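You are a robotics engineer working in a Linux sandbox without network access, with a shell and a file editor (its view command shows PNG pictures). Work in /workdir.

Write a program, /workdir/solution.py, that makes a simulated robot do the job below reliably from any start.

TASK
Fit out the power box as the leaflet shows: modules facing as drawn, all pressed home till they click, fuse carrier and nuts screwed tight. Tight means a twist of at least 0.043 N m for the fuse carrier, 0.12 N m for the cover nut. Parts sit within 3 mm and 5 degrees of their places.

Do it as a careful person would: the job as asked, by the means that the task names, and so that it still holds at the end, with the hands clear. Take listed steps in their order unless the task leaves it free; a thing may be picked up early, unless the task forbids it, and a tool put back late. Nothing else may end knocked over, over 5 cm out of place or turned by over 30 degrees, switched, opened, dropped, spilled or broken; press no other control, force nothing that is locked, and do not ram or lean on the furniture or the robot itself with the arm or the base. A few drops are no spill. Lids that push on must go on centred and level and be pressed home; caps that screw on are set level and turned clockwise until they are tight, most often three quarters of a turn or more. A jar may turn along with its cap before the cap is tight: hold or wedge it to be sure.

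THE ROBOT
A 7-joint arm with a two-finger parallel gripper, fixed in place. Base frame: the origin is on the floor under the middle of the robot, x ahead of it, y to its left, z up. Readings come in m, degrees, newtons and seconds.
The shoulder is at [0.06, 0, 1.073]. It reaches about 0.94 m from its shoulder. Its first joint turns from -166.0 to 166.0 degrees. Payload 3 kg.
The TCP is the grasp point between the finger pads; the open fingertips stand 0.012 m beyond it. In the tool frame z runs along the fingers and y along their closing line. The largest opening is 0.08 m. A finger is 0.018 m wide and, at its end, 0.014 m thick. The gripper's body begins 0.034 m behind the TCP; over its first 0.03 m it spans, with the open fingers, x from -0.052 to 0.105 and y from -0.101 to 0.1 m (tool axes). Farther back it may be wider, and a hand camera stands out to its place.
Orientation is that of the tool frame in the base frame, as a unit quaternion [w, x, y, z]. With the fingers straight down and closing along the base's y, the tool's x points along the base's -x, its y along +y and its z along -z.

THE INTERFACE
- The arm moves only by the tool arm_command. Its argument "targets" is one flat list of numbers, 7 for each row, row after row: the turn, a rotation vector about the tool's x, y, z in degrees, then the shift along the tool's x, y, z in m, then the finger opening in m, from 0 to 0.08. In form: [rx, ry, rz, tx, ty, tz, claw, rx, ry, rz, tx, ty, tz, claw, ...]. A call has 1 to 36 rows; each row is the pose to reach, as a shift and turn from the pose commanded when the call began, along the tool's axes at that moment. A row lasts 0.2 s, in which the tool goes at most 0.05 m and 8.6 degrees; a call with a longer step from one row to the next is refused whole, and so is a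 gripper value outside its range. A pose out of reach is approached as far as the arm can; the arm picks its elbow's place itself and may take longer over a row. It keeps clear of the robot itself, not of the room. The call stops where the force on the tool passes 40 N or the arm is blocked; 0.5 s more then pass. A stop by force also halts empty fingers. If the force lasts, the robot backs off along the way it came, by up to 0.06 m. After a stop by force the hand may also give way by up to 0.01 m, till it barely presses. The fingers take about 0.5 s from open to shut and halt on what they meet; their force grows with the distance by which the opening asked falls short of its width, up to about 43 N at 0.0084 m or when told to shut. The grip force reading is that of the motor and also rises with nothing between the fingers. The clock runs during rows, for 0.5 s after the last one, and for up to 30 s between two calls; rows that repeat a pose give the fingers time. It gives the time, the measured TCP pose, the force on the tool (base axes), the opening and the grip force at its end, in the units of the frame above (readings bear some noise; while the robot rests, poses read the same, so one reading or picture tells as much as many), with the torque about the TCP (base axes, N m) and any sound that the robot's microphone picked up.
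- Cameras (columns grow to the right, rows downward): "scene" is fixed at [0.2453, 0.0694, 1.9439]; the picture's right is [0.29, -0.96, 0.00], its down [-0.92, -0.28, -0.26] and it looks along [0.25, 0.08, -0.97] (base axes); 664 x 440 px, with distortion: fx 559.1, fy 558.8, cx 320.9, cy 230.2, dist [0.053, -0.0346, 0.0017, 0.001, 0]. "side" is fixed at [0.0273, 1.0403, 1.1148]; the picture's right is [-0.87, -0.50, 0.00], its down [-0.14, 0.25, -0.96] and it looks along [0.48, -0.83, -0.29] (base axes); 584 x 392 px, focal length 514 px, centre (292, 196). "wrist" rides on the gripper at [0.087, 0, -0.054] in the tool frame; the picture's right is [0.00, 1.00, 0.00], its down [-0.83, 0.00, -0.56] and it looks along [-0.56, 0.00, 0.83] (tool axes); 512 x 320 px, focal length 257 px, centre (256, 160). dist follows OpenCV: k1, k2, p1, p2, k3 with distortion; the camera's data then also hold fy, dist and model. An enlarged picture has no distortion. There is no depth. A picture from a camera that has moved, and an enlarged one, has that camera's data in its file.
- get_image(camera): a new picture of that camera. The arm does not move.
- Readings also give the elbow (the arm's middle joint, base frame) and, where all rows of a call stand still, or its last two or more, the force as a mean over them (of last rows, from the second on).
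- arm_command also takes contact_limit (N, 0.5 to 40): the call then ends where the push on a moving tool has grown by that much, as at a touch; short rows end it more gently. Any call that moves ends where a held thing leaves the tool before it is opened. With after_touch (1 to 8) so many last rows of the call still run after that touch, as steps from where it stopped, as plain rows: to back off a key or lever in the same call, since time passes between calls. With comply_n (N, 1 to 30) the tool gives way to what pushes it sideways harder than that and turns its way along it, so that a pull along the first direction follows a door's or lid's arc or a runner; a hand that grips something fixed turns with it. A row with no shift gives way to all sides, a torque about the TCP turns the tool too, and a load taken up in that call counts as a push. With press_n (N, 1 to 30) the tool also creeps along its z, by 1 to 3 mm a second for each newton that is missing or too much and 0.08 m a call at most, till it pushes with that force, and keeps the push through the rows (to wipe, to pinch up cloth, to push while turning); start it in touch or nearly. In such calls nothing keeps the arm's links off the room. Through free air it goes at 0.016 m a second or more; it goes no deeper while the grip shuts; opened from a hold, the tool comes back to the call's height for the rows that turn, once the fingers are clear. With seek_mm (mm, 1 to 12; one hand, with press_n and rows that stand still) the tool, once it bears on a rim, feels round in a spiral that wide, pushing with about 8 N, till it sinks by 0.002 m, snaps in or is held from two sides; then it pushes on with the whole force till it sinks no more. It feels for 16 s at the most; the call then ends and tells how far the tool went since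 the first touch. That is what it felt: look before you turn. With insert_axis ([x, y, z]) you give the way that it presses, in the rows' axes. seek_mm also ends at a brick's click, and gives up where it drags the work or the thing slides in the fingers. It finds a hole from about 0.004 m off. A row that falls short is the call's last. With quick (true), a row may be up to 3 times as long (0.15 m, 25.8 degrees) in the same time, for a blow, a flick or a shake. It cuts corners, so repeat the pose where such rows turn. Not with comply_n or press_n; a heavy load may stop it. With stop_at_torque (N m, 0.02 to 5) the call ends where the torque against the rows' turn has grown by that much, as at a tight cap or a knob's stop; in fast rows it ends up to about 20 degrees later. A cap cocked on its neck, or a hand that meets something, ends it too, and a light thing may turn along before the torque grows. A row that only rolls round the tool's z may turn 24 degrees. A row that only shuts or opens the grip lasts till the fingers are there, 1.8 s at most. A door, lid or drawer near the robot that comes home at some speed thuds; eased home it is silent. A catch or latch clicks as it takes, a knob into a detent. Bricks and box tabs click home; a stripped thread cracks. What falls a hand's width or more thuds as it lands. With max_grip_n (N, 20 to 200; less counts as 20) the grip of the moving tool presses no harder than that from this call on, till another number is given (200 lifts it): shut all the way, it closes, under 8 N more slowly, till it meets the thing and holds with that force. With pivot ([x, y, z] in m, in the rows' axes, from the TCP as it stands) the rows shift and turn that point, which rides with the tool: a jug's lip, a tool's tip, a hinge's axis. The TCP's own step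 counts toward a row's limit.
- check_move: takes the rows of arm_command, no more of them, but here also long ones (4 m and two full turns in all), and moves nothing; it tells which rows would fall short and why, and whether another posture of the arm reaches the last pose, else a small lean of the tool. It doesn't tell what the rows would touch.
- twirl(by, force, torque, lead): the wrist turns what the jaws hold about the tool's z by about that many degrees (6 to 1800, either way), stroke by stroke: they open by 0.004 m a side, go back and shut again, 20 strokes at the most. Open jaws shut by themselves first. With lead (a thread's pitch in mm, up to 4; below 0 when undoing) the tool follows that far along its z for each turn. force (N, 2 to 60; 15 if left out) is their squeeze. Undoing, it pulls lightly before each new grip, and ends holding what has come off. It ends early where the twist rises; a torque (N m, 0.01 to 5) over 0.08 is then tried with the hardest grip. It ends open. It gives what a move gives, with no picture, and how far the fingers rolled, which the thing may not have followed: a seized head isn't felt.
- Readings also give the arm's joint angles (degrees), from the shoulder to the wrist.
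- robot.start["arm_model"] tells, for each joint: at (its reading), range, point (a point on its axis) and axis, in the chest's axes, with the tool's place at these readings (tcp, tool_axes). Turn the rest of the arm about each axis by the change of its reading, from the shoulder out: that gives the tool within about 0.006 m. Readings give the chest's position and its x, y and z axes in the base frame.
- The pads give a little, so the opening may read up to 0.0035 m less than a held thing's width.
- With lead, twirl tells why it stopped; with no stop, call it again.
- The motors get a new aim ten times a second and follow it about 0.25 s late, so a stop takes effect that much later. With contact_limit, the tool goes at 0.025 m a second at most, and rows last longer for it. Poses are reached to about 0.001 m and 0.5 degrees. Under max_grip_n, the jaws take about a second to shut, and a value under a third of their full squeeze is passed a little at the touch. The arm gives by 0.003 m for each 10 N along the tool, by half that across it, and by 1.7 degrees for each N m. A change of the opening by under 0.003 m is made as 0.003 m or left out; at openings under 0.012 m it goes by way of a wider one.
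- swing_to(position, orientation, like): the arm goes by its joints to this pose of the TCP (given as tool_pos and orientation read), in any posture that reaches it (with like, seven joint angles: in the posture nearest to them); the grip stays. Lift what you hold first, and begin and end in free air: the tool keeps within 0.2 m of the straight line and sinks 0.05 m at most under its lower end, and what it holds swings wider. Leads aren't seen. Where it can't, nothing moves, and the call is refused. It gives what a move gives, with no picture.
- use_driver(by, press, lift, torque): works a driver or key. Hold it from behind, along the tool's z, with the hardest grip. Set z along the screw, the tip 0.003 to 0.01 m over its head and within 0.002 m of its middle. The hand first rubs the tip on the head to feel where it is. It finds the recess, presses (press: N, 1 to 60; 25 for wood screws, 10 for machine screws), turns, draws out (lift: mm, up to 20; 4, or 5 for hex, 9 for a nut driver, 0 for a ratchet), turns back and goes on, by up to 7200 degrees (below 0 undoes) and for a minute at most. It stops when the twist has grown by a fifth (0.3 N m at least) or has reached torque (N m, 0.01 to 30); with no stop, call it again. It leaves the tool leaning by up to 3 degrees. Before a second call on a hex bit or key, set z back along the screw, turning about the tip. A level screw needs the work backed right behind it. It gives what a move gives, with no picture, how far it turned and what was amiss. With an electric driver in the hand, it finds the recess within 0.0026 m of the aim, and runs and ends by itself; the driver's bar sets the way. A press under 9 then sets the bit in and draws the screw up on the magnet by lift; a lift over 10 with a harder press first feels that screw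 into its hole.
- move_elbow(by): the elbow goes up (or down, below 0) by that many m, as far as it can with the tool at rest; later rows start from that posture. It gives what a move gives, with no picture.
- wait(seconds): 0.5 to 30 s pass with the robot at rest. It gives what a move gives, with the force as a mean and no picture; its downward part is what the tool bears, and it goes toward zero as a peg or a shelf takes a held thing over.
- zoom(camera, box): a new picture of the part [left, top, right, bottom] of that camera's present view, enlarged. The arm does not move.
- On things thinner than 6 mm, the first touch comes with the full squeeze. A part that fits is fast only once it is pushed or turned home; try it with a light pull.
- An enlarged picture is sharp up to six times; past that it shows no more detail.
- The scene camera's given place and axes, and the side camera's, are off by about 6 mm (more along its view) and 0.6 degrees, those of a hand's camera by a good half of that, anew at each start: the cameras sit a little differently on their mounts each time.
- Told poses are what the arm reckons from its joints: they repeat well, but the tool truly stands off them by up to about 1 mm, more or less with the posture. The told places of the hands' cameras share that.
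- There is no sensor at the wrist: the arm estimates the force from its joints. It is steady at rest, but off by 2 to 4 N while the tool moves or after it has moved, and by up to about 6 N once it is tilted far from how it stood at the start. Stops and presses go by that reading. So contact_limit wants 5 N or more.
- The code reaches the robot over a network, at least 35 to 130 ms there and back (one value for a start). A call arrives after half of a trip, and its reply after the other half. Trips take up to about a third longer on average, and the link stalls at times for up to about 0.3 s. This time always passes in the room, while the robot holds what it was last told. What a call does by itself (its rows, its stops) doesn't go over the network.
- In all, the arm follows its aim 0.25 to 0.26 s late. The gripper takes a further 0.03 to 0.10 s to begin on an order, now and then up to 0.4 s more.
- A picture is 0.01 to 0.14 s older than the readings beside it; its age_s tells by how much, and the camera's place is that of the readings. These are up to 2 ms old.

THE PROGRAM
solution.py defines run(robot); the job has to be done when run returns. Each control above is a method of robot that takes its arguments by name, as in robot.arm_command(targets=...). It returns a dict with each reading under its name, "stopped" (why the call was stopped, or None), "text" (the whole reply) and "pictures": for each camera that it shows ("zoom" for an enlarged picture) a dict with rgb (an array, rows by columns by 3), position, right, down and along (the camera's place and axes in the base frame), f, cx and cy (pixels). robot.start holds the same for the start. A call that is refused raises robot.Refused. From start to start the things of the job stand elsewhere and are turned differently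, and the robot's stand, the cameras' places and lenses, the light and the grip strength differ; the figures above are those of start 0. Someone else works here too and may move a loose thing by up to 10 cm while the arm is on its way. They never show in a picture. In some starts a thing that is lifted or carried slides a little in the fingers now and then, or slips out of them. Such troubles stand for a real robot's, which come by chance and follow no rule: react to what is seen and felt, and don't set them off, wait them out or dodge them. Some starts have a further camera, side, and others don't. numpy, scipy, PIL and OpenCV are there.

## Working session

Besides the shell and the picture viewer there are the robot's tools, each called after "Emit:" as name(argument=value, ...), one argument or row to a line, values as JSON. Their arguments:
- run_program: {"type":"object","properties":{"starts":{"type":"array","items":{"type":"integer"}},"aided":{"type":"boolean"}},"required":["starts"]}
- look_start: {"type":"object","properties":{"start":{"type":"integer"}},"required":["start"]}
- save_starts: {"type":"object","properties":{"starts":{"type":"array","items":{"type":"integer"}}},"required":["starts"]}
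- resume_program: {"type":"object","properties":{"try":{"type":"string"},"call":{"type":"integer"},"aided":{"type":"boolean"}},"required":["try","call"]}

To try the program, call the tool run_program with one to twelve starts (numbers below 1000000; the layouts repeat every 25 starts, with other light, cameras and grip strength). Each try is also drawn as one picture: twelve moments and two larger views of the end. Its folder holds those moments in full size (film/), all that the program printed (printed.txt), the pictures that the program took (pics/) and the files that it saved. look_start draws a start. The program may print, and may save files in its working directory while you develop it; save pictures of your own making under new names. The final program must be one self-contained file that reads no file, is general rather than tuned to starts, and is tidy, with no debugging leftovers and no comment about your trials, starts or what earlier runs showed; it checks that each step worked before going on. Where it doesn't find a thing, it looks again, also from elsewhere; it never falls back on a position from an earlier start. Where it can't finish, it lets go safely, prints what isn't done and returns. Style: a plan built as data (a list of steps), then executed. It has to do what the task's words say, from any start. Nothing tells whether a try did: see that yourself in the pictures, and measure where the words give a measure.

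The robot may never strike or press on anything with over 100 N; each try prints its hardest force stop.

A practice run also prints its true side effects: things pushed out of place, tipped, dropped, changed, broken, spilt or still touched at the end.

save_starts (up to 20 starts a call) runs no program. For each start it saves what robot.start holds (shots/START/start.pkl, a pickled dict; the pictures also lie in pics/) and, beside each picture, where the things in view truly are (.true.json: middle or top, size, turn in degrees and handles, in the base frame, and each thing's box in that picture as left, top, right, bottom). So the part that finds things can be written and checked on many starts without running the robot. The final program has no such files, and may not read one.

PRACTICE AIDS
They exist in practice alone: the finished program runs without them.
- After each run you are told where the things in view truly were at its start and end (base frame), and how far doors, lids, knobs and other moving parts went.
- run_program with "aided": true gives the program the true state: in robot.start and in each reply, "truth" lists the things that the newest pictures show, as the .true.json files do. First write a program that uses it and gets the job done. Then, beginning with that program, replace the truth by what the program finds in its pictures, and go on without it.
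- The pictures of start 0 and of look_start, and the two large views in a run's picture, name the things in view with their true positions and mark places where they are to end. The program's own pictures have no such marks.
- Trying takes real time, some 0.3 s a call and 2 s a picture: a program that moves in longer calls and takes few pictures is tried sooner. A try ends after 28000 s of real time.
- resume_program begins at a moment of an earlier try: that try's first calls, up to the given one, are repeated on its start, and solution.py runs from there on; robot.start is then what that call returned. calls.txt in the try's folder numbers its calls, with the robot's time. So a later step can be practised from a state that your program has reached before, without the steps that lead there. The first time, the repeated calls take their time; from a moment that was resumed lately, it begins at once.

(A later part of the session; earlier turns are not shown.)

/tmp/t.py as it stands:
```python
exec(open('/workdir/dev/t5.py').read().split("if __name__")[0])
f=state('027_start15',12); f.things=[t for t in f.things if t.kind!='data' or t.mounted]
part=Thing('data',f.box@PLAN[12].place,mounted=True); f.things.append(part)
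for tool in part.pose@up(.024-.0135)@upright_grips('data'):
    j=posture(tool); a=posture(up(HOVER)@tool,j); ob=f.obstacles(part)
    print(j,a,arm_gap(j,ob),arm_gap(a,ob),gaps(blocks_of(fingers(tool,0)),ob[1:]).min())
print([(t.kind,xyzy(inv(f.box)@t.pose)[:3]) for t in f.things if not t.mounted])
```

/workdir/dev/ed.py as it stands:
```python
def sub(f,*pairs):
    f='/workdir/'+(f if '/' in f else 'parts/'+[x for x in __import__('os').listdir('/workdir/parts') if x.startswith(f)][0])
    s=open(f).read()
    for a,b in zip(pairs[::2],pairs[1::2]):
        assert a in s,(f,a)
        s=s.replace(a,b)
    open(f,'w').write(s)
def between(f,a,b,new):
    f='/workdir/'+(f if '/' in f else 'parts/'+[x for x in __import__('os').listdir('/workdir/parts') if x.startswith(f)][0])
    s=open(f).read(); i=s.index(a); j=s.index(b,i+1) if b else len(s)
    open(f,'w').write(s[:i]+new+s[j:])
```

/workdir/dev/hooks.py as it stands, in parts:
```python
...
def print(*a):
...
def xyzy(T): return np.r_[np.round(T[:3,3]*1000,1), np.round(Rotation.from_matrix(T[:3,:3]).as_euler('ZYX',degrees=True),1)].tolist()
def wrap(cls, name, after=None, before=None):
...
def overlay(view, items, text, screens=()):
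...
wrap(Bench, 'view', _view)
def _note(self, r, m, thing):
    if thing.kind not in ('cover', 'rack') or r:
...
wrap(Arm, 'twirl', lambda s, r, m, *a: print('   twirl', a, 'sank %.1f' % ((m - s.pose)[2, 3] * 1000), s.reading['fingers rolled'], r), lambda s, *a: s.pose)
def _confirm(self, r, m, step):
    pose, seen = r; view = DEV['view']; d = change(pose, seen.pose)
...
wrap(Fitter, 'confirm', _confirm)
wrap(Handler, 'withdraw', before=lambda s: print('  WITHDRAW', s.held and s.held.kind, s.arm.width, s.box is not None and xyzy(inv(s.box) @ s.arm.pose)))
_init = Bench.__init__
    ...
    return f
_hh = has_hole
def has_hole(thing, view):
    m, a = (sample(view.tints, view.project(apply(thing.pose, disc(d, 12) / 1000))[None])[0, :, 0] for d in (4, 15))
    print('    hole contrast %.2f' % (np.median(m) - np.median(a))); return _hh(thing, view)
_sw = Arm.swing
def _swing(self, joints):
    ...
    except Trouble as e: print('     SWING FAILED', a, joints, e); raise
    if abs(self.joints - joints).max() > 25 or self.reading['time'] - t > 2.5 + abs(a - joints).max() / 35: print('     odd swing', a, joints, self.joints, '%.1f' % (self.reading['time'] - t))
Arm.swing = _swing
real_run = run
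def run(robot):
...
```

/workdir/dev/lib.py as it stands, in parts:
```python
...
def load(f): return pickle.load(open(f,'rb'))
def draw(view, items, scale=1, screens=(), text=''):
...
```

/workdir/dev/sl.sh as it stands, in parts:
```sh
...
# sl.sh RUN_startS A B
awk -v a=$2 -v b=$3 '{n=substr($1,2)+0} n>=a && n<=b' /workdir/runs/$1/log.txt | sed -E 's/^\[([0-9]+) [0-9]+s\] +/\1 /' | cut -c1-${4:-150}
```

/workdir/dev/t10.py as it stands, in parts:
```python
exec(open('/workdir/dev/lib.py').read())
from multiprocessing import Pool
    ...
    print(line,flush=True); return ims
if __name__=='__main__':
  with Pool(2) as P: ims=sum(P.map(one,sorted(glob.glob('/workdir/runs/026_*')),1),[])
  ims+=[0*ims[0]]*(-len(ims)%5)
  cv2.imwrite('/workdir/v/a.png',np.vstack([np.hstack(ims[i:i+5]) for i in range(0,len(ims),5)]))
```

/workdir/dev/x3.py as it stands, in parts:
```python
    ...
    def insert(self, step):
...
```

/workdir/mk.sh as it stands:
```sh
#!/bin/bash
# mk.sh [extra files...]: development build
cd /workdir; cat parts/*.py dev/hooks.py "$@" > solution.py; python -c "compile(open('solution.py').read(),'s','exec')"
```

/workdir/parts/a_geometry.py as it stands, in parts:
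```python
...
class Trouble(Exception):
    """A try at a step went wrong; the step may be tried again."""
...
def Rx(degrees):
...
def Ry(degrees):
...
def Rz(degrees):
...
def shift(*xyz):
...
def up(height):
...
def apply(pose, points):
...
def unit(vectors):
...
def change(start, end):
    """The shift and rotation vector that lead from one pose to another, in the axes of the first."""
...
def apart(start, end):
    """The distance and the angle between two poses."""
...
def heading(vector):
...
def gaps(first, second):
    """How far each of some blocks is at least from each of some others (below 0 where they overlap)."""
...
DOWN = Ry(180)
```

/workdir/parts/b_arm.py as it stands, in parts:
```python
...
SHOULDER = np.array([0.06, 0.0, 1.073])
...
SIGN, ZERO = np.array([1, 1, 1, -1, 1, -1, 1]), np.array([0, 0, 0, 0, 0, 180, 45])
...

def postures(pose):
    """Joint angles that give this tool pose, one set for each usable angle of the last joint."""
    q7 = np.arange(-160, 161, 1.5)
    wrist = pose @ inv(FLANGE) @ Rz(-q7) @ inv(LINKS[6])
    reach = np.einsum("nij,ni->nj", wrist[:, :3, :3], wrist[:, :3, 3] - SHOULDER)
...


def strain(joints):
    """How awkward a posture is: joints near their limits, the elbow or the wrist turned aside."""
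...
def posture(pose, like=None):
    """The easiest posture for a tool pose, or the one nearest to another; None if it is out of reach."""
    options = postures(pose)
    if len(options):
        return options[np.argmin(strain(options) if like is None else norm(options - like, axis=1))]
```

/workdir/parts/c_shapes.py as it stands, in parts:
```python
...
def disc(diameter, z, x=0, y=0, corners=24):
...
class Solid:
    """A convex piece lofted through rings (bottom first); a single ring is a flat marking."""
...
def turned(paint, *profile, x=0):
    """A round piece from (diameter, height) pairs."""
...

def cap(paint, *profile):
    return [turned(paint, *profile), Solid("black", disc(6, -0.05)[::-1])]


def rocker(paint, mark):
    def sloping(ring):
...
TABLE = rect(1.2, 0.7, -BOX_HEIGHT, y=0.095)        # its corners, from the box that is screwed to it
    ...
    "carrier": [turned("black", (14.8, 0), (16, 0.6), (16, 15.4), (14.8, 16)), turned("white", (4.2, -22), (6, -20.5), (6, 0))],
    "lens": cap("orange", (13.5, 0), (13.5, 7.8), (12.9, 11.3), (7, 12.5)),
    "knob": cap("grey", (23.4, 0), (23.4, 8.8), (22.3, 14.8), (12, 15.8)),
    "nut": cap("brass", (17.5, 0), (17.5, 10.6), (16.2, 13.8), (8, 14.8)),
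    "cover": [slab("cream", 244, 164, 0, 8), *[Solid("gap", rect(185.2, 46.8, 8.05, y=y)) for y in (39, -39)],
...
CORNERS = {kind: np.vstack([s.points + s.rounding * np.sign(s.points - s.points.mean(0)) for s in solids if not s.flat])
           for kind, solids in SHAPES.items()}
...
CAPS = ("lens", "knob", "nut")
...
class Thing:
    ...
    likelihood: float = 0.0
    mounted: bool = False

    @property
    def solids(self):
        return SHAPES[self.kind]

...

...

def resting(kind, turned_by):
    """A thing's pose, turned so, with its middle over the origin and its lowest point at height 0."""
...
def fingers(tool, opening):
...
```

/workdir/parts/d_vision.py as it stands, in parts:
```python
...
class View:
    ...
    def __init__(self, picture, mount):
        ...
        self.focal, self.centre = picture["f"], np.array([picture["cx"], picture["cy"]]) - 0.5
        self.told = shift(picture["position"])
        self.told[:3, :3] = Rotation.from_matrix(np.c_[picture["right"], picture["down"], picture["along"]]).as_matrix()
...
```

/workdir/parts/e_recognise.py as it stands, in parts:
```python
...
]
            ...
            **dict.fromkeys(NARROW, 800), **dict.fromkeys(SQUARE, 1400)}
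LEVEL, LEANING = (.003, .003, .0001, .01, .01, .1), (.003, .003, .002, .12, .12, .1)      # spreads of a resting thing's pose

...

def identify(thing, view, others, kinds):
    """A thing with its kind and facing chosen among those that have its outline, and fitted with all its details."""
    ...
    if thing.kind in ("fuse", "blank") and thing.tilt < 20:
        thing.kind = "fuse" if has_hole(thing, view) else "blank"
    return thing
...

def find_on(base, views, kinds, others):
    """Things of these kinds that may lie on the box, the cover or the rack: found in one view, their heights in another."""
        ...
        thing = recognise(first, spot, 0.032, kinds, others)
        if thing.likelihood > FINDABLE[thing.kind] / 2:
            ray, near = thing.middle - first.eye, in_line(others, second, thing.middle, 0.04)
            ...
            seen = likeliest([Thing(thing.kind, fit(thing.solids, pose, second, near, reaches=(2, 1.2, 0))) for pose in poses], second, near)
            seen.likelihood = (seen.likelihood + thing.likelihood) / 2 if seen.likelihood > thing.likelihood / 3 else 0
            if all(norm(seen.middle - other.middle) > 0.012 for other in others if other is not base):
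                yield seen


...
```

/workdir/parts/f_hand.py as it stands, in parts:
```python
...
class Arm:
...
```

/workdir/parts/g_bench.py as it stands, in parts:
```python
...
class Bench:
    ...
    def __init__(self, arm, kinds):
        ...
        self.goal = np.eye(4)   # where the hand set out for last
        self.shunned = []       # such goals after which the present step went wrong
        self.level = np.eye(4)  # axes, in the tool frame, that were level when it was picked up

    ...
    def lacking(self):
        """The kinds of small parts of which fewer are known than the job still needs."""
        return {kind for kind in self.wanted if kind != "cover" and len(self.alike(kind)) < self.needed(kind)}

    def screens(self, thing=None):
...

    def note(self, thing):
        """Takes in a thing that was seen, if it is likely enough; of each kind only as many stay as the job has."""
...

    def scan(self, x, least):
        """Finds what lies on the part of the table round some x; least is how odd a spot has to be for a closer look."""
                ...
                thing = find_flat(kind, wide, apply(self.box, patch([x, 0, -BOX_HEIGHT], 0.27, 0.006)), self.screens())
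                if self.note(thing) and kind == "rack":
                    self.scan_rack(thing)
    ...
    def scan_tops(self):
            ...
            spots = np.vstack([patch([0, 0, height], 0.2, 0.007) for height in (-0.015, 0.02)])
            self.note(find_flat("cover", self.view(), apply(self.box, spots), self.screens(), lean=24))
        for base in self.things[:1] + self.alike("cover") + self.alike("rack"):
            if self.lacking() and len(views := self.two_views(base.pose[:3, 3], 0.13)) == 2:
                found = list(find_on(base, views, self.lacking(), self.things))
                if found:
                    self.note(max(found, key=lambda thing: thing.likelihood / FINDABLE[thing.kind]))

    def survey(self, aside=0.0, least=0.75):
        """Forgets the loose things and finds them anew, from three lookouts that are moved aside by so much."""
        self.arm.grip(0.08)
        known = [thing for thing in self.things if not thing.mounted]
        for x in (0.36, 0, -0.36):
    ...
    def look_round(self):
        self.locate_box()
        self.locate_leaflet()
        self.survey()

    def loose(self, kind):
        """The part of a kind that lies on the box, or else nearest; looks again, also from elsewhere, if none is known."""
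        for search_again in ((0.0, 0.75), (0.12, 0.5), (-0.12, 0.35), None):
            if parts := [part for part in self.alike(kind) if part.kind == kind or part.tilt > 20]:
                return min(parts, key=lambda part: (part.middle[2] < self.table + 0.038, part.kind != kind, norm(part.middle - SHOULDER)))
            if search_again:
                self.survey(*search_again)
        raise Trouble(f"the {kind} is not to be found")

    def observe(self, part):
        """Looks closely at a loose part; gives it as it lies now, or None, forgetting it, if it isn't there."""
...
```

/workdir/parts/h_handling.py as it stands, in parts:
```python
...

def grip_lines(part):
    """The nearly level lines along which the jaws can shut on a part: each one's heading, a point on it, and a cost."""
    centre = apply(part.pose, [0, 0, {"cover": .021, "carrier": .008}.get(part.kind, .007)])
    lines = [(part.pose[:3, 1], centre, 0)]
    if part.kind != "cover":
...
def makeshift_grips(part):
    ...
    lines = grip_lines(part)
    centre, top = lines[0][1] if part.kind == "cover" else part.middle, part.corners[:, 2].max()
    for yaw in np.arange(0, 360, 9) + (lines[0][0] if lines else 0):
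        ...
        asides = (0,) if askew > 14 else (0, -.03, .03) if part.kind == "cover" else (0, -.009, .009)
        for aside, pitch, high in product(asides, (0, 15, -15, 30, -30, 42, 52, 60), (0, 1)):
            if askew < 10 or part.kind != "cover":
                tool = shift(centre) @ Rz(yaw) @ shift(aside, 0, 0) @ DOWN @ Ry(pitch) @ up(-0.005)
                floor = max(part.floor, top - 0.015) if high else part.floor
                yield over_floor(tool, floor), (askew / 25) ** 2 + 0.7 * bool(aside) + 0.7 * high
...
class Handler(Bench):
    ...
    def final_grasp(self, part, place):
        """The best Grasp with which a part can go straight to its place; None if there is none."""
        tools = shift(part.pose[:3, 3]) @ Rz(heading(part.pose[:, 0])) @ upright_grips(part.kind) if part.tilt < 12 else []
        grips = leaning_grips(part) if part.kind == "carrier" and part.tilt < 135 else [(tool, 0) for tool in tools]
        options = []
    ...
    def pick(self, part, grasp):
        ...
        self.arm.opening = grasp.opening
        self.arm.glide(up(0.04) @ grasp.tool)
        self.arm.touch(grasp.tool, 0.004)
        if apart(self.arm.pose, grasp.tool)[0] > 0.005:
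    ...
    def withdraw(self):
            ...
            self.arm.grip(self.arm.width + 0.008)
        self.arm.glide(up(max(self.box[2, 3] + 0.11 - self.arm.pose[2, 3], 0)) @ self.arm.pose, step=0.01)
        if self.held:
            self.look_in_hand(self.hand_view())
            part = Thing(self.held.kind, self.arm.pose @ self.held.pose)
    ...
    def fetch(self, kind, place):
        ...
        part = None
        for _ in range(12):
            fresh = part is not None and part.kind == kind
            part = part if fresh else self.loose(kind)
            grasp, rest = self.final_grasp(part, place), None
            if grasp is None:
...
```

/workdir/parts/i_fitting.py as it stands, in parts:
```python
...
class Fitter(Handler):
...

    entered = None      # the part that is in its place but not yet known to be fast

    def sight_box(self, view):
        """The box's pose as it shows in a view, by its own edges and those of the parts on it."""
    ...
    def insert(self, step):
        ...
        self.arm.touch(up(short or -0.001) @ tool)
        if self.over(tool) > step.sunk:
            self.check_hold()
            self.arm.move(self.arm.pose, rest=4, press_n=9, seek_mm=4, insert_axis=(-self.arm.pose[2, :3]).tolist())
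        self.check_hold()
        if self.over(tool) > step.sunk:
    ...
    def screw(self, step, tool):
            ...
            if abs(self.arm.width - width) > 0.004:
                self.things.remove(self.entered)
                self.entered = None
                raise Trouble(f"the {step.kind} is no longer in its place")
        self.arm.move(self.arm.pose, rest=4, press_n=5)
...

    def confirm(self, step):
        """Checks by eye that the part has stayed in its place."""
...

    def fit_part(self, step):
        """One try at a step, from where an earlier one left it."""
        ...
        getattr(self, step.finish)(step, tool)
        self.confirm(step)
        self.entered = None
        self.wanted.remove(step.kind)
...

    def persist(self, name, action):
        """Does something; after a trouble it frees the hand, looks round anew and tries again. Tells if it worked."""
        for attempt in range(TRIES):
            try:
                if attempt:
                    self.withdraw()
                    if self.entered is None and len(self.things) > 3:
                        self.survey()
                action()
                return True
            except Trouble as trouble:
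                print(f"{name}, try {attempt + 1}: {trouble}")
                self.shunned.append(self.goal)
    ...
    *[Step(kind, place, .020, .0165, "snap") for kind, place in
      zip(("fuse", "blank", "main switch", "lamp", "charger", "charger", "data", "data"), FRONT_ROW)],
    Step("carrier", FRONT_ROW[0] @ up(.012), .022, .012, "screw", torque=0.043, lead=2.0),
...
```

```bash
cd /workdir && cat > /tmp/e3.py <<'EOF'
import sys; sys.path.insert(0,'/workdir/dev')
from ed import *
# --- arm
sub('b','''def postures(pose):
    """Joint angles that give this tool pose, one set for each usable angle of the last joint."""
    q7 = np.arange(-160, 161, 1.5)
''','''def postures(pose, last):
    """The sets of joint angles that give this tool pose with the last joint at one of some angles."""
    q7 = last + ZERO[6]
''','''    options = postures(pose)
    if len(options):
''','''    options = postures(pose, np.arange(-205, 116, 1.5))
    if len(options) and abs(options[:, 1]).min() < 3:       # the first and third joints are nearly in line and change fast
        options = np.vstack([options, postures(pose, options[abs(options[:, 1]).argmin(), 6] + np.arange(-3, 3, 0.03))])
    if len(options):
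''')
# --- shapes
sub('c','''    mounted: bool = False

''','''    mounted: bool = False
    studied: bool = False       # for a cap: it was seen from straight above, so it is known how it lies

''','''def cap(paint, *profile):
    return [turned(paint, *profile), Solid("black", disc(6, -0.05)[::-1])]


''','',
'''cap("orange", (13.5, 0), (13.5, 7.8), (12.9, 11.3), (7, 12.5))''','''[turned("orange", (13.5, 0), (13.5, 7.8), (12.9, 11.3), (7, 12.5))]''',
'''cap("grey", (23.4, 0), (23.4, 8.8), (22.3, 14.8), (12, 15.8))''','''[turned("grey", (23.4, 0), (23.4, 8.8), (22.3, 14.8), (12, 15.8))]''',
'''cap("brass", (17.5, 0), (17.5, 10.6), (16.2, 13.8), (8, 14.8))''','''[turned("brass", (17.5, 0), (17.5, 10.6), (16.2, 13.8), (8, 14.8))]''',
'''def resting(kind''','''def overlap(first, second):
    """How deep two things would be in each other."""
    return -gaps(first.blocks, second.blocks).min()


def resting(kind''')
# --- recognise
between('e','def has_hole(','def identify(','''def hollowness(thing, view, height, around):
    """How much darker a thing's top face, at some height, is in its middle than on a ring of some diameter (mm)."""
    middle, ring = (sample(view.tints, view.project(apply(thing.pose, disc(d, height) / 1000))[None])[0, :, 0] for d in (4, around))
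    return np.median(ring) - np.median(middle)


''')
sub('e','"fuse" if has_hole(thing, view) else','"fuse" if hollowness(thing, view, 12, 15) > 0.12 else',
'''def find_on(''','''def relocate(thing, view, span, others):
    """A thing where it shows now, if it has shifted by up to some span but not turned."""
    others = in_line(others, view, thing.middle, span + thing.radius)
    maps = edge_maps(view.image, 1.5 * view.scale(thing.middle), explained(view, others, 3))
    _, pose = search(thing.solids, (shift(-thing.middle) @ thing.pose)[None], patch(thing.middle, span, 0.002), view, maps, others)[0]
    return likeliest([Thing(thing.kind, fit(thing.solids, pose, view, others, (.003, .003, .0001, .001, .001, .001)))], view, others)


def find_on(''',
'''            seen.likelihood = (seen.likelihood + thing.likelihood) / 2 if seen.likelihood > thing.likelihood / 3 else 0
            if all(norm(seen.middle - other.middle) > 0.012 for other in others if other is not base):
                yield seen
''','''            seen.likelihood = np.sqrt(max(seen.likelihood, 0) * thing.likelihood)
            lifts = [lift for level in LEVELS[base.kind] if abs(lift := base.pose[2, 3] + level - seen.floor) < 0.004]
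            seen.pose = shift(ray / ray[2] * min(lifts, key=abs, default=0)) @ seen.pose
            if all(norm(seen.middle - other.middle) > 0.012 for other in others if other is not base):
                yield seen
''',
'if thing.likelihood > FINDABLE[thing.kind] / 2:','if thing.likelihood > FINDABLE[thing.kind] / 3:',
'LEVEL, LEANING =','''LEVELS = {"box": (0, .008, .012), "cover": (.008,), "rack": (0,)}       # heights at which a fallen part may lie on these
LEVEL, LEANING =''')
# --- bench
between('g','    def note(','    def scan(','''    def note(self, thing, share=1.0):
        """Takes in a thing that was seen, if it has some share of the likelihood asked for, and drops less likely rivals."""
        on_table = (abs(apply(inv(self.box), thing.middle) - TABLE.mean(0)) < np.ptp(TABLE, axis=0) / 2)[:2].all()
        if thing.likelihood < share * FINDABLE[thing.kind] or not on_table:
            return False
        rivals = [other for other in self.things if not other.mounted and max(other.radius, thing.radius) < 0.05 and overlap(thing, other) > 0.009]
        if any(other.likelihood > thing.likelihood for other in rivals):
            return False
        self.things = [other for other in self.things if other not in rivals] + [thing]
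        if len(alike := self.alike(thing.kind)) > max(self.needed(thing.kind), 1):
            self.things.remove(min(alike, key=lambda other: other.likelihood))
        return thing in self.things

''')
sub('g','''        """The kinds of small parts of which fewer are known than the job still needs."""
        return {kind for kind in self.wanted if kind != "cover" and len(self.alike(kind)) < self.needed(kind)}
''','''        """The kinds of small parts of which fewer are known for sure than the job still needs."""
        return {kind for kind in self.wanted if kind != "cover"
                and sum(thing.likelihood > 1.8 * FINDABLE[kind] for thing in self.alike(kind)) < self.needed(kind)}
''',
'''                if self.note(thing) and kind == "rack":''','''                if overlap(thing, self.things[0]) < 0.02 and self.note(thing) and kind == "rack":''',
'''                found = list(find_on(base, views, self.lacking(), self.things))
                if found:
                    self.note(max(found, key=lambda thing: thing.likelihood / FINDABLE[thing.kind]))
''','''                for thing in list(find_on(base, views, self.lacking(), self.things)):
                    self.note(thing, 0.5)
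''')
between('g','    def observe(',None,'''    def study(self, cap):
        """Sees from straight above how a cap lies, since from aside all ways look alike; its open end shows a dark hole."""
        poses = sorted((aim(cap.middle, yaw, 24, 0.2) for yaw in range(0, 360, 30)), key=lambda pose: apart(self.arm.pose, pose)[1])
        if not any(map(self.can_travel, poses)):
            raise Trouble(f"the {cap.kind} can't be seen from above")
        view, (width, _, height) = self.view(cap.middle, 0.045), np.ptp(CORNERS[cap.kind], axis=0)
        seen = recognise(view, np.r_[cap.middle[:2], cap.floor], 0.02, [cap.kind], self.screens(cap))
        flipped = seen.pose @ up(height) @ Rx(180)
        if not 25 < seen.tilt < 155:
            if (seen.tilt > 90) != (hollowness(seen, view, height * 1000 * (seen.tilt < 90), width * 750) > 0.3):
                seen.pose = flipped
        elif cap.likelihood == np.inf and (seen.pose[:2, 2] @ cap.pose[:2, 2]) < -0.5:      # it was laid down the other way round
            seen.pose = flipped
        return seen

    def observe(self, part):
        """Looks closely at a loose part; gives it as it lies now, or None, forgetting it, if it isn't there."""
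        raised = part.floor > self.table + 0.004
        if part.kind in CAPS and not part.studied:
            seen = self.study(part)
        else:
            view, others = self.view(part.middle, part.radius + 0.022), self.screens(part)
            if part.kind in CAPS:
                seen = relocate(part, view, 0.014, others)
            elif part.kind == "cover":
                spread = (.004, .004, .006, .06, .06, .03) if raised or part.tilt > 3 else (.004, .004, .0001, .002, .002, .03)
                seen = likeliest([Thing("cover", fit(part.solids, part.pose, view, others, spread, (6, 4, 2, 0)))], view, others)
            else:
                kinds = set(next(family for family, _ in FAMILIES if part.kind in family)) & set(self.wanted)
                spots = [np.r_[part.middle[:2], part.floor + lift] for lift in ((0, -.006, .006, .012) if raised else (0,))]
                seen = max((recognise(view, spot, 0.014, kinds, others) for spot in spots), key=lambda thing: thing.likelihood)
        seen.studied = True
        self.things.remove(part)
        return seen if self.note(seen, 0.5) else None
''')
# --- handling
sub('h','''        for aside, pitch, high in product(asides, (0, 15, -15, 30, -30, 42, 52, 60), (0, 1)):''','''        for aside, pitch, high in product(asides, (0, 15, -15, 30, -30, 42, 52, 60), (0, 1, 2)):''',
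'''floor = max(part.floor, top - 0.015) if high else part.floor''','''floor = max(part.floor, top - (1, 0.015, 0.009)[high])''',
'''        for _ in range(12):
            fresh = part is not None and part.kind == kind
            part = part if fresh else self.loose(kind)
''','''        for _ in range(20):
            fresh = part is not None and part.kind == kind
            part = part if fresh else self.loose(kind)
            if kind in CAPS and not part.studied:
                part = self.observe(part)
                continue
''',
'''        self.arm.glide(up(max(self.box[2, 3] + 0.11 - self.arm.pose[2, 3], 0)) @ self.arm.pose, step=0.01)
        if self.held:
''','''        stopped = self.arm.move(up(max(self.box[2, 3] + 0.11 - self.arm.pose[2, 3], 0)) @ self.arm.pose, step=0.01)
        if stopped:
            self.let_go(0.008)
        if self.held:
''')
# --- fitting
sub('i','''        if self.over(tool) > step.sunk:
            raise Trouble(f"the {step.kind} didn't go into its place")
        self.entered, self.held = Thing(step.kind, pose, mounted=True), None
''','''        if self.over(tool) > step.sunk or norm((self.arm.pose - tool)[:2, 3]) > 0.0045:
            raise Trouble(f"the {step.kind} didn't go into its place")
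        self.entered, self.held, self.setbacks = Thing(step.kind, pose, mounted=True), None, 0
''',
'''    entered = None      # the part that is in its place but not yet known to be fast
''','''    entered = None      # the part that is in its place but not yet known to be fast
    setbacks = 0        # how many troubles there were since it went in
''',
'''                self.things.remove(self.entered)
                self.entered = None
                raise''','''                self.forget_entered()
                raise''')
between('i','    def confirm(','    def fit_part(','''    def sight_entered(self):
        """Whether the entered part is to be seen at its place, and whether it sits right there."""
        part = self.entered
        view, others = self.view(part.middle, part.radius + 0.03), self.screens(part)
        pose = self.sight_box(view) @ inv(self.box) @ part.pose
        guesses = [Thing(part.kind, fit(part.solids, up(height) @ pose, view, others, (.002, .002, .002, .03, .03, .03), (2, 1.2, 0)))
                   for height in (0, 0.004, 0.008)]
        seen = likeliest(guesses, view, others)
        if seen.likelihood < guesses[0].likelihood + 120:
            seen = guesses[0]
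        there, (distance, angle) = seen.likelihood > -150, apart(pose, seen.pose)
        return there, there and distance < 0.003 and angle < 5

    def forget_entered(self):
        self.things.remove(self.entered)
        self.entered = None

''')
sub('i','''        self.confirm(step)
''','''        if not self.sight_entered()[1]:
            raise Trouble(f"the {step.kind} doesn't sit in its place")
''',
'''    def persist(self, name, action):
        """Does something; after a trouble it frees the hand, looks round anew and tries again. Tells if it worked."""
''','''    def recover(self):
        """Frees the hand and looks round anew; a pushed-in part that gives trouble twice is to be taken out again."""
        self.withdraw()
        if self.entered:
            self.setbacks += 1
            if not self.sight_entered()[0] or self.setbacks > 1 and self.entered.kind not in ("carrier", "nut"):
                self.forget_entered()
        if self.entered is None and len(self.things) > 3:
            self.survey()

    def persist(self, name, action):
        """Does something, and after a trouble tries it again; tells whether it worked."""
''','''                    self.withdraw()
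                    if self.entered is None and len(self.things) > 3:
                        self.survey()
''','''                    self.recover()
''')
# --- hooks
sub('dev/hooks.py','def _note(self, r, m, thing):','def _note(self, r, m, thing, *a):')
between('dev/hooks.py','def _confirm(',"wrap(Handler, 'withdraw'",'''_lk = likeliest
def likeliest(*a):
    DEV['seen'] = _lk(*a); return DEV['seen']
def _confirm(self, r, m):
    seen = DEV['seen']; view = DEV['view']; d = change(self.entered.pose, seen.pose)
    print('  CONFIRM' if r[1] else '  UNCONFIRMED', seen.kind, round(seen.likelihood), r, d[:3] * 1000, np.degrees(d[3:]))
    overlay(view, [(seen.solids, seen.pose)], 'done', self.screens(self.entered))
wrap(Fitter, 'sight_entered', _confirm)
''')
between('dev/hooks.py','_hh = has_hole','_sw = Arm.swing','''_hh = hollowness
def hollowness(thing, view, *a):
    r = _hh(thing, view, *a)
    if thing.kind in CAPS: print('    hollowness', thing.kind, '%.2f' % r)
    return r
''')
sub('dev/hooks.py','''    if abs(self.joints - joints).max() > 25 or self.reading['time'] - t > 2.5 + abs(a - joints).max() / 35: print(''','''    if abs(self.joints - joints).max() > 25: print(''')
EOF
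python /tmp/e3.py && ./mk.sh && python /tmp/t.py | head -2
cat > dev/t11.py <<'EOF'
exec(open('/workdir/dev/lib.py').read())
from multiprocessing import Pool
import re
def setup(f):
    d=load(f); v=balance(View(d,d['mount']),d['tint']); things=[Thing(k,p,mounted=m) for k,p,m in d['things']]; return d,v,things
def pairs(run):
    log=open(run+'/log.txt').read(); out=[]; last=None
    for m in re.finditer(r'\[(\d+) \d+s\] (SURVEY|DROP (\w+))',log):
        if m.group(3): last=m.group(3).replace('main','main switch'); n=0; continue
        if last is None or n>=1: continue
        n+=1; c=int(m.group(1)); fs=[f for f in sorted(glob.glob(run+'/p*.pkl')) if c-22<int(f[-8:-4])<=c]; hit=[]
        for f in fs:
            d=load(f)
            if abs(norm(np.array(d['position'])-d['box'][:3,3])-.32)<.008: hit.append(f)
        if len(hit)>=2 and last!='cover': out.append((hit[:2],last))
    return out
def one(job):
    (fa,fb),kind=job; d,v,things=setup(fa); _,v2,_=setup(fb)
    things=[t for t in things if t.mounted or not (abs(apply(inv(d['box']),t.middle))[:2]<[.125,.085]).all()]
    found=sorted(find_on(things[0],[v,v2],{kind},things),key=lambda t:-t.likelihood)
    other=[k for k in ('switch','blank','carrier','knob','socket') if k!=kind]; k2=other[int(fa[-6:-4])%len(other)]
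    fp=sorted(find_on(things[0],[v,v2],{k2},things+found[:1]),key=lambda t:-t.likelihood)
    print(fa[14:-4],kind,[(round(t.likelihood),np.round(apply(inv(d['box']),t.middle)*1000).astype(int).tolist()[:2],round((t.floor-d['box'][2,3])*1000)) for t in found[:3]],'| FP',k2,[round(t.likelihood) for t in fp[:2]],flush=True)
    return cv2.resize(draw(v,[(t.solids,t.pose) for t in found[:1]],text='%s %s %d'%(fa[23:-4],kind,found[0].likelihood if found else 0)),(320,200),interpolation=cv2.INTER_AREA)
if __name__=='__main__':
  jobs=sum([pairs(r) for r in sorted(glob.glob('/workdir/runs/027_*'))],[])
  with Pool(2) as P: ims=P.map(one,jobs,1)
  ims+=[0*ims[0]]*(-len(ims)%5)
  cv2.imwrite('/workdir/v/a.png',np.vstack([np.hstack(ims[i:i+5]) for i in range(0,len(ims),5)]))
EOF
OMP_NUM_THREADS=1 timeout 570 python dev/t11.py
```

```text
[ 29.259  16.589 -23.105 146.803  19.783  18.885  78.5  ] [ 25.304   0.16  -22.802 147.983  -0.149  31.827  92.9  ] 0.032999999999186694 0.12299970401973517 0.002999999999727287
[  1.801  14.914   0.554 147.43   -0.936  17.616 -86.5  ] [  0.983   0.148   1.503 147.983  -0.274  31.827 -87.01 ] 0.032999999999185806 0.12299970401971899 0.0029999999997272833
027_start11/p0129 switch [(2382, [-25, 12], 0), (1319, [-26, 22], 0), (0, [32, 36], -17)] | FP carrier [410, 383]
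027_start1/p1567 charger [(3939, [64, -13], 0), (3924, [64, -13], 0), (375, [25, -39], -18)] | FP carrier [307, 156]
027_start11/p0730 knob [(770, [74, 1], 0), (0, [-60, 25], -5), (0, [35, -23], 0)] | FP carrier [347, 307]
027_start11/p0484 charger [(5478, [23, -25], 0), (5429, [23, -25], 0)] | FP socket []
027_start11/p1436 nut [(1793, [92, 7], 8), (349, [82, -40], 0)] | FP blank []
027_start12/p0307 blank [(1528, [-32, -17], 0), (230, [-59, -37], -15)] | FP socket []
027_start12/p0547 data [(5629, [35, -30], 12), (5628, [35, -30], 12), (0, [63, -42], -19)] | FP carrier [255, 220]
027_start12/p0689 lens [(1274, [-7, 4], 0), (813, [-4, 5], 0), (279, [80, -38], 8)] | FP socket []
027_start13/p0077 socket [(4874, [-52, 31], 0), (4828, [-52, 31], 0), (767, [-68, 32], 8)] | FP blank [616, 112]
027_start15/p0095 socket [(5737, [-45, 26], 0), (5636, [-45, 26], 0), (1328, [-61, 27], 12)] | FP knob [0, 0]
027_start13/p0267 switch [(459, [88, -38], -21), (353, [50, 64], -18), (40, [23, 42], -21)] | FP socket [0]
027_start2/p0164 switch [(2881, [-23, 10], 8), (1423, [-21, 22], 0), (97, [-10, -39], -21)] | FP blank [74, 0]
027_start15/p0335 fuse [(1233, [-72, -24], -6), (1203, [-72, -24], -6), (735, [-63, -25], -8)] | FP switch [0, 0]
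027_start2/p0476 lamp [(7390, [-4, -20], 0), (7296, [-3, -20], 0), (7290, [-3, -20], 0)] | FP blank [247, 73]
027_start2/p0700 lens [(1176, [-2, -29], 12), (1148, [-2, -28], 12), (1148, [-2, -28], 12)] | FP switch []
027_start2/p0766 knob [(796, [57, 23], 12), (796, [57, 23], 12), (795, [57, 23], 12)] | FP carrier [423, 420]
027_start4/p0268 switch [(33, [31, 34], -19), (0, [-10, -36], -21), (0, [66, 43], -18)] | FP blank [0, 0]
027_start6/p0299 fuse [(1957, [-108, -25], 0), (1924, [-106, -24], 0), (0, [13, -35], -21)] | FP socket [0, 0]
027_start6/p0391 blank [(1625, [-21, -54], 0), (581, [-12, -51], 8)] | FP socket [0, 0]
027_start7/p0333 blank [(459, [-65, -38], -12), (306, [-61, -2], -10), (229, [-49, -30], 8)] | FP carrier [277, 227]
027_start7/p2313 lens [(488, [-7, -31], 8), (447, [78, -38], 12), (379, [-8, -22], 8)] | FP knob [239, 0]
027_start7/p2175 data [(6081, [34, -26], 12), (6079, [34, -26], 12)] | FP switch [595, 0]
027_start7/p2507 nut [(1736, [-94, 6], 8), (898, [-91, 10], 8), (222, [75, -36], 0)] | FP carrier [224, 0]
027_start8/p0138 switch [(1290, [-29, 55], 0), (332, [87, -39], -18), (230, [-101, -28], -11)] | FP knob [0, 0]
027_start8/p0723 lens [(1325, [-6, -19], 12), (369, [77, -38], 8), (166, [-18, -23], 0)] | FP knob []
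027_start8/p0463 charger [(4527, [48, -13], 0), (1575, [61, -2], -21)] | FP knob [0, 0]
```

```bash
cd /workdir && cat > /tmp/e4.py <<'EOF'
import sys; sys.path.insert(0,'/workdir/dev')
from ed import *
sub('g','''                    self.note(thing, 0.5)
''','''                    thing.likelihood /= 1 + sum(norm(goal[:2, 3] - thing.middle[:2]) < 0.02 for goal in self.shunned)
                    self.note(thing, 0.5 if thing.kind in ("blank", "fuse", "knob") else 1)      # grey on grey
''','''    def survey(self, aside=0.0, least=0.75):
        """Forgets the loose things and finds them anew, from three lookouts that are moved aside by so much."""
        self.arm.grip(0.08)
''','''    def survey(self):
        """Forgets the loose things and finds them anew; while a step lasts, each time from elsewhere and more keenly."""
        aside, least = ((0.0, 0.75), (0.12, 0.5), (-0.12, 0.35))[self.surveys % 3]
        self.surveys += 1
        self.arm.grip(0.08)
''','''        self.level = np.eye(4) ''','''        self.surveys = 0        # how many this step has needed
        self.level = np.eye(4) ''',
'''        for search_again in ((0.0, 0.75), (0.12, 0.5), (-0.12, 0.35), None):
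''','''        for look_again in (True, True, True, False):
''','''            if search_again:
                self.survey(*search_again)
''','''            if look_again:
                self.survey()
''','''        return seen if self.note(seen, 0.5) else None
''','''        if self.note(seen, 0.5):
            return seen
        self.shunned.append(self.goal)
        return None
''','''        self.locate_leaflet()
        self.survey()
''','''        self.locate_leaflet()
        self.survey()
        self.surveys = 0
''')
sub('i','        self.shunned = []\n','        self.shunned, self.surveys = [], 0\n')
EOF
python /tmp/e4.py; cat > dev/t12.py <<'EOF'
exec(open('/workdir/dev/lib.py').read())
from multiprocessing import Pool
import re
TR={1:(.342,-.22,.795,-122),2:(.607,.109,.79,108),6:(.324,.377,.793,-51),8:(.337,.58,.815,126),7:None,11:None}
def one(s):
    run='/workdir/runs/027_start%d'%s; log=open(run+'/log.txt').read(); c=int(re.search(r'\[(\d+) \d+s\] DROP cover',log).group(1))
    for f in sorted(glob.glob(run+'/p*.pkl')):
        if int(f[-8:-4])<=c: continue
        d=load(f); e=apply(inv(d['box']),np.array(d['position']))
        if d['f']<260 and abs(e[0])<.08 and e[2]>.45: break
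    v=balance(View(d,d['mount']),d['tint']); things=[Thing(k,p,mounted=m) for k,p,m in d['things'] if k!='cover']+fingers(d['tool'],d['width']); t0=time.time()
    spots = np.vstack([patch([0, 0, height], 0.2, 0.007) for height in (-0.015, 0.02)])
    t=find_flat("cover", v, apply(d['box'], spots), things, lean=24)
    print(s,f[-9:],round(t.likelihood),t.middle,round(heading(t.pose[:,0])),'tilt',round(t.tilt),'truth',TR[s],'%.0fs'%(time.time()-t0),flush=True)
    c=v.project(t.middle).astype(int); im=draw(v,[(t.solids,t.pose)],2,text=''); im=np.pad(im,((200,200),(200,200),(0,0)))
    return im[2*c[1]+50:2*c[1]+350,2*c[0]:2*c[0]+400]
if __name__=='__main__':
  with Pool(2) as P: ims=P.map(one,list(TR),1)
  cv2.imwrite('/workdir/v/a.png',np.vstack([np.hstack(ims[i:i+3]) for i in range(0,len(ims),3)]))
EOF
OMP_NUM_THREADS=1 timeout 570 python dev/t12.py
```

```text
2 p0824.pkl 36711 [0.606 0.109 0.787] 108 tilt 17 truth (0.607, 0.109, 0.79, 108) 29s
1 p1884.pkl 46133 [ 0.341 -0.222  0.793] 58 tilt 20 truth (0.342, -0.22, 0.795, -122) 30s
6 p0810.pkl 45912 [0.325 0.377 0.792] 129 tilt 27 truth (0.324, 0.377, 0.793, -51) 28s
8 p0799.pkl 50672 [0.338 0.579 0.813] 126 tilt 4 truth (0.337, 0.58, 0.815, 126) 29s
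7 p2455.pkl 10211 [ 0.383 -0.38   0.814] 43 tilt 11 truth None 26s
11 p1323.pkl 47272 [ 0.45  -0.043  0.812] 139 tilt 6 truth None 37s
```

View /workdir/v/a.png

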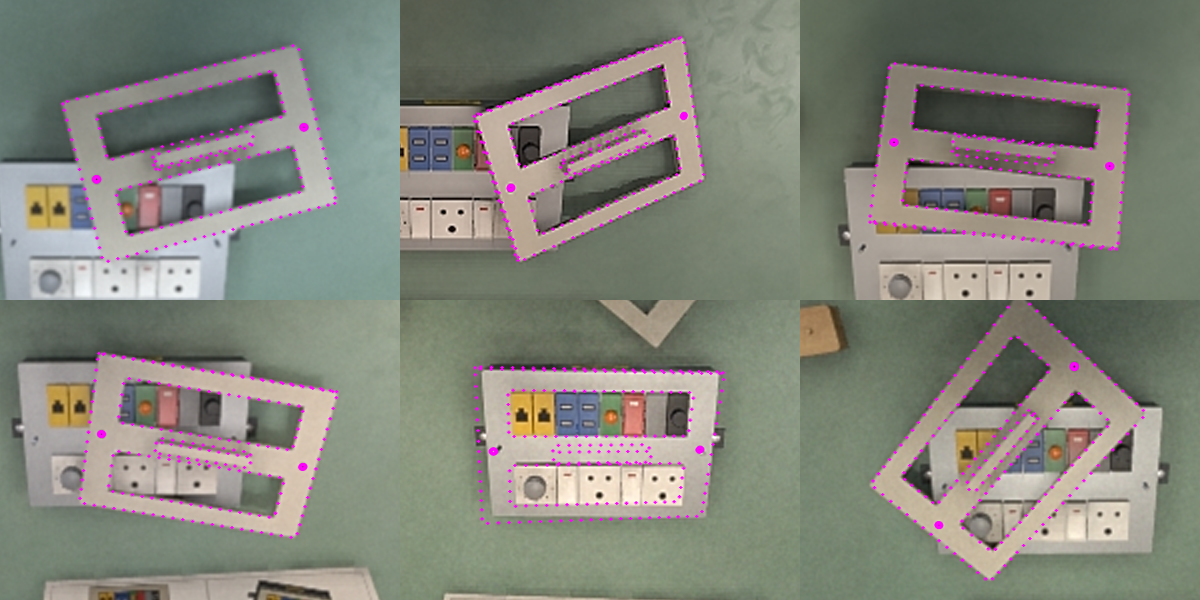

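```bash
cd /workdir && cat > /tmp/e5.py <<'EOF'
import sys; sys.path.insert(0,'/workdir/dev')
from ed import *
sub('g','self.screens(), lean=24))','self.screens(), lean=24), 2)')
sub('h','''        tools = shift(part.pose[:3, 3]) @ Rz(heading(part.pose[:, 0])) @ upright_grips(part.kind) if part.tilt < 12 else []
''','''        frame = part.pose if part.kind == "cover" else shift(part.pose[:3, 3]) @ Rz(heading(part.pose[:, 0]))
        tools = frame @ upright_grips(part.kind) if part.tilt < (40 if part.kind == "cover" else 12) else []
''','''        self.arm.glide(up(0.04) @ grasp.tool)
''','''        closing = grasp.tool[:3, 1]
        self.arm.glide(shift(0.04 * unit([0, 0, 1] - closing * closing[2])) @ grasp.tool)
''','''def grip_lines(part):
    """The nearly level lines along which the jaws can shut on a part: each one's heading, a point on it, and a cost."""
    centre = apply(part.pose, [0, 0, {"cover": .021, "carrier": .008}.get(part.kind, .007)])
''','''def grip_centre(part):
    return apply(part.pose, [0, 0, {"cover": .021, "carrier": .008}.get(part.kind, .007)])


def grip_lines(part):
    """The nearly level lines along which the jaws can shut on a part: each one's heading, a point on it, and a cost."""
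    centre = grip_centre(part)
''','lines[0][1] if part.kind == "cover" else part.middle','grip_centre(part) if part.kind == "cover" else part.middle')
sub('i','''            except Trouble as trouble:
''','''            except Exception as trouble:        # a fit that breaks down on an odd picture is a trouble, too
''')
sub('dev/hooks.py','real_run = run','''def traced(cls, name):
    old = getattr(cls, name)
    def new(self, *a):
        try: return old(self, *a)
        except Trouble: raise
        except Exception: print(traceback.format_exc()); raise
    setattr(cls, name, new)
for name in ('fit_part', 'recover', 'look_round', 'stand_clear'): traced(Fitter, name)
real_run = run''')
EOF
python /tmp/e5.py
cat > dev/x4.py <<'EOF'
def dev_run(robot):
    f = Fitter(Arm(robot), [s.kind for s in PLAN]); arm = f.arm
    seed = int(abs(arm.joints[0]) * 10 + abs(arm.joints[3]) * 1000 + robot.start['pictures']['wrist']['rgb'].sum() % 1000); rng = np.random.default_rng(seed)
    f.look_round()
    for step in (PLAN[14], PLAN[15], PLAN[17]):
        kind = step.kind; print('STEP', kind)
        for i in range(3):
            try:
                f.fetch(kind, f.box @ step.place)
                f.look_in_hand(f.hand_view()); print('HELD', kind)
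                part = Thing(kind, arm.pose @ f.held.pose); part.pose[2, 3] = f.table
                spot = f.open_spots(part)[0]
                if i == 2:
                    f.set_down(shift(spot) @ Rz(heading(part.pose[:, 0]))); f.things.pop(); f.things.append(Thing(kind, shift(spot), mounted=True)); f.wanted.remove(kind); break
                tool = next(t for t in (shift(spot) @ up(rng.uniform(.05, .08)) @ Rz(heading(spot - SHOULDER) + y) @ DOWN @ Ry(rng.uniform(-10, 55)) for y in rng.uniform(-180, 180, 40)) if (j := posture(t)) is not None and strain(j) < .8 and arm_gap(j, f.obstacles()) > .02)
                f.travel(up(.05) @ tool); arm.glide(tool); arm.grip(.08); f.held = None; print('DROP', kind, xyzy(inv(f.box) @ tool)[:3])
                x = float(np.clip(apply(inv(f.box), spot)[0], -.36, .36))
                f.travel(f.lookout(x, -.16)); f.scan(x, .75)
                if kind == 'nut' and len(f.alike('nut')) == 2: f.things.remove(max(f.alike('nut'), key=lambda t: t.floor)); f.wanted = [k for k in f.wanted if k != 'nut'] + ['nut']; f.scan_rack = lambda rack: None
            except Trouble as e:
                print(kind, 'try 1:', e); f.recover()
EOF
./mk.sh dev/x4.py
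```

```text
(no output)
```

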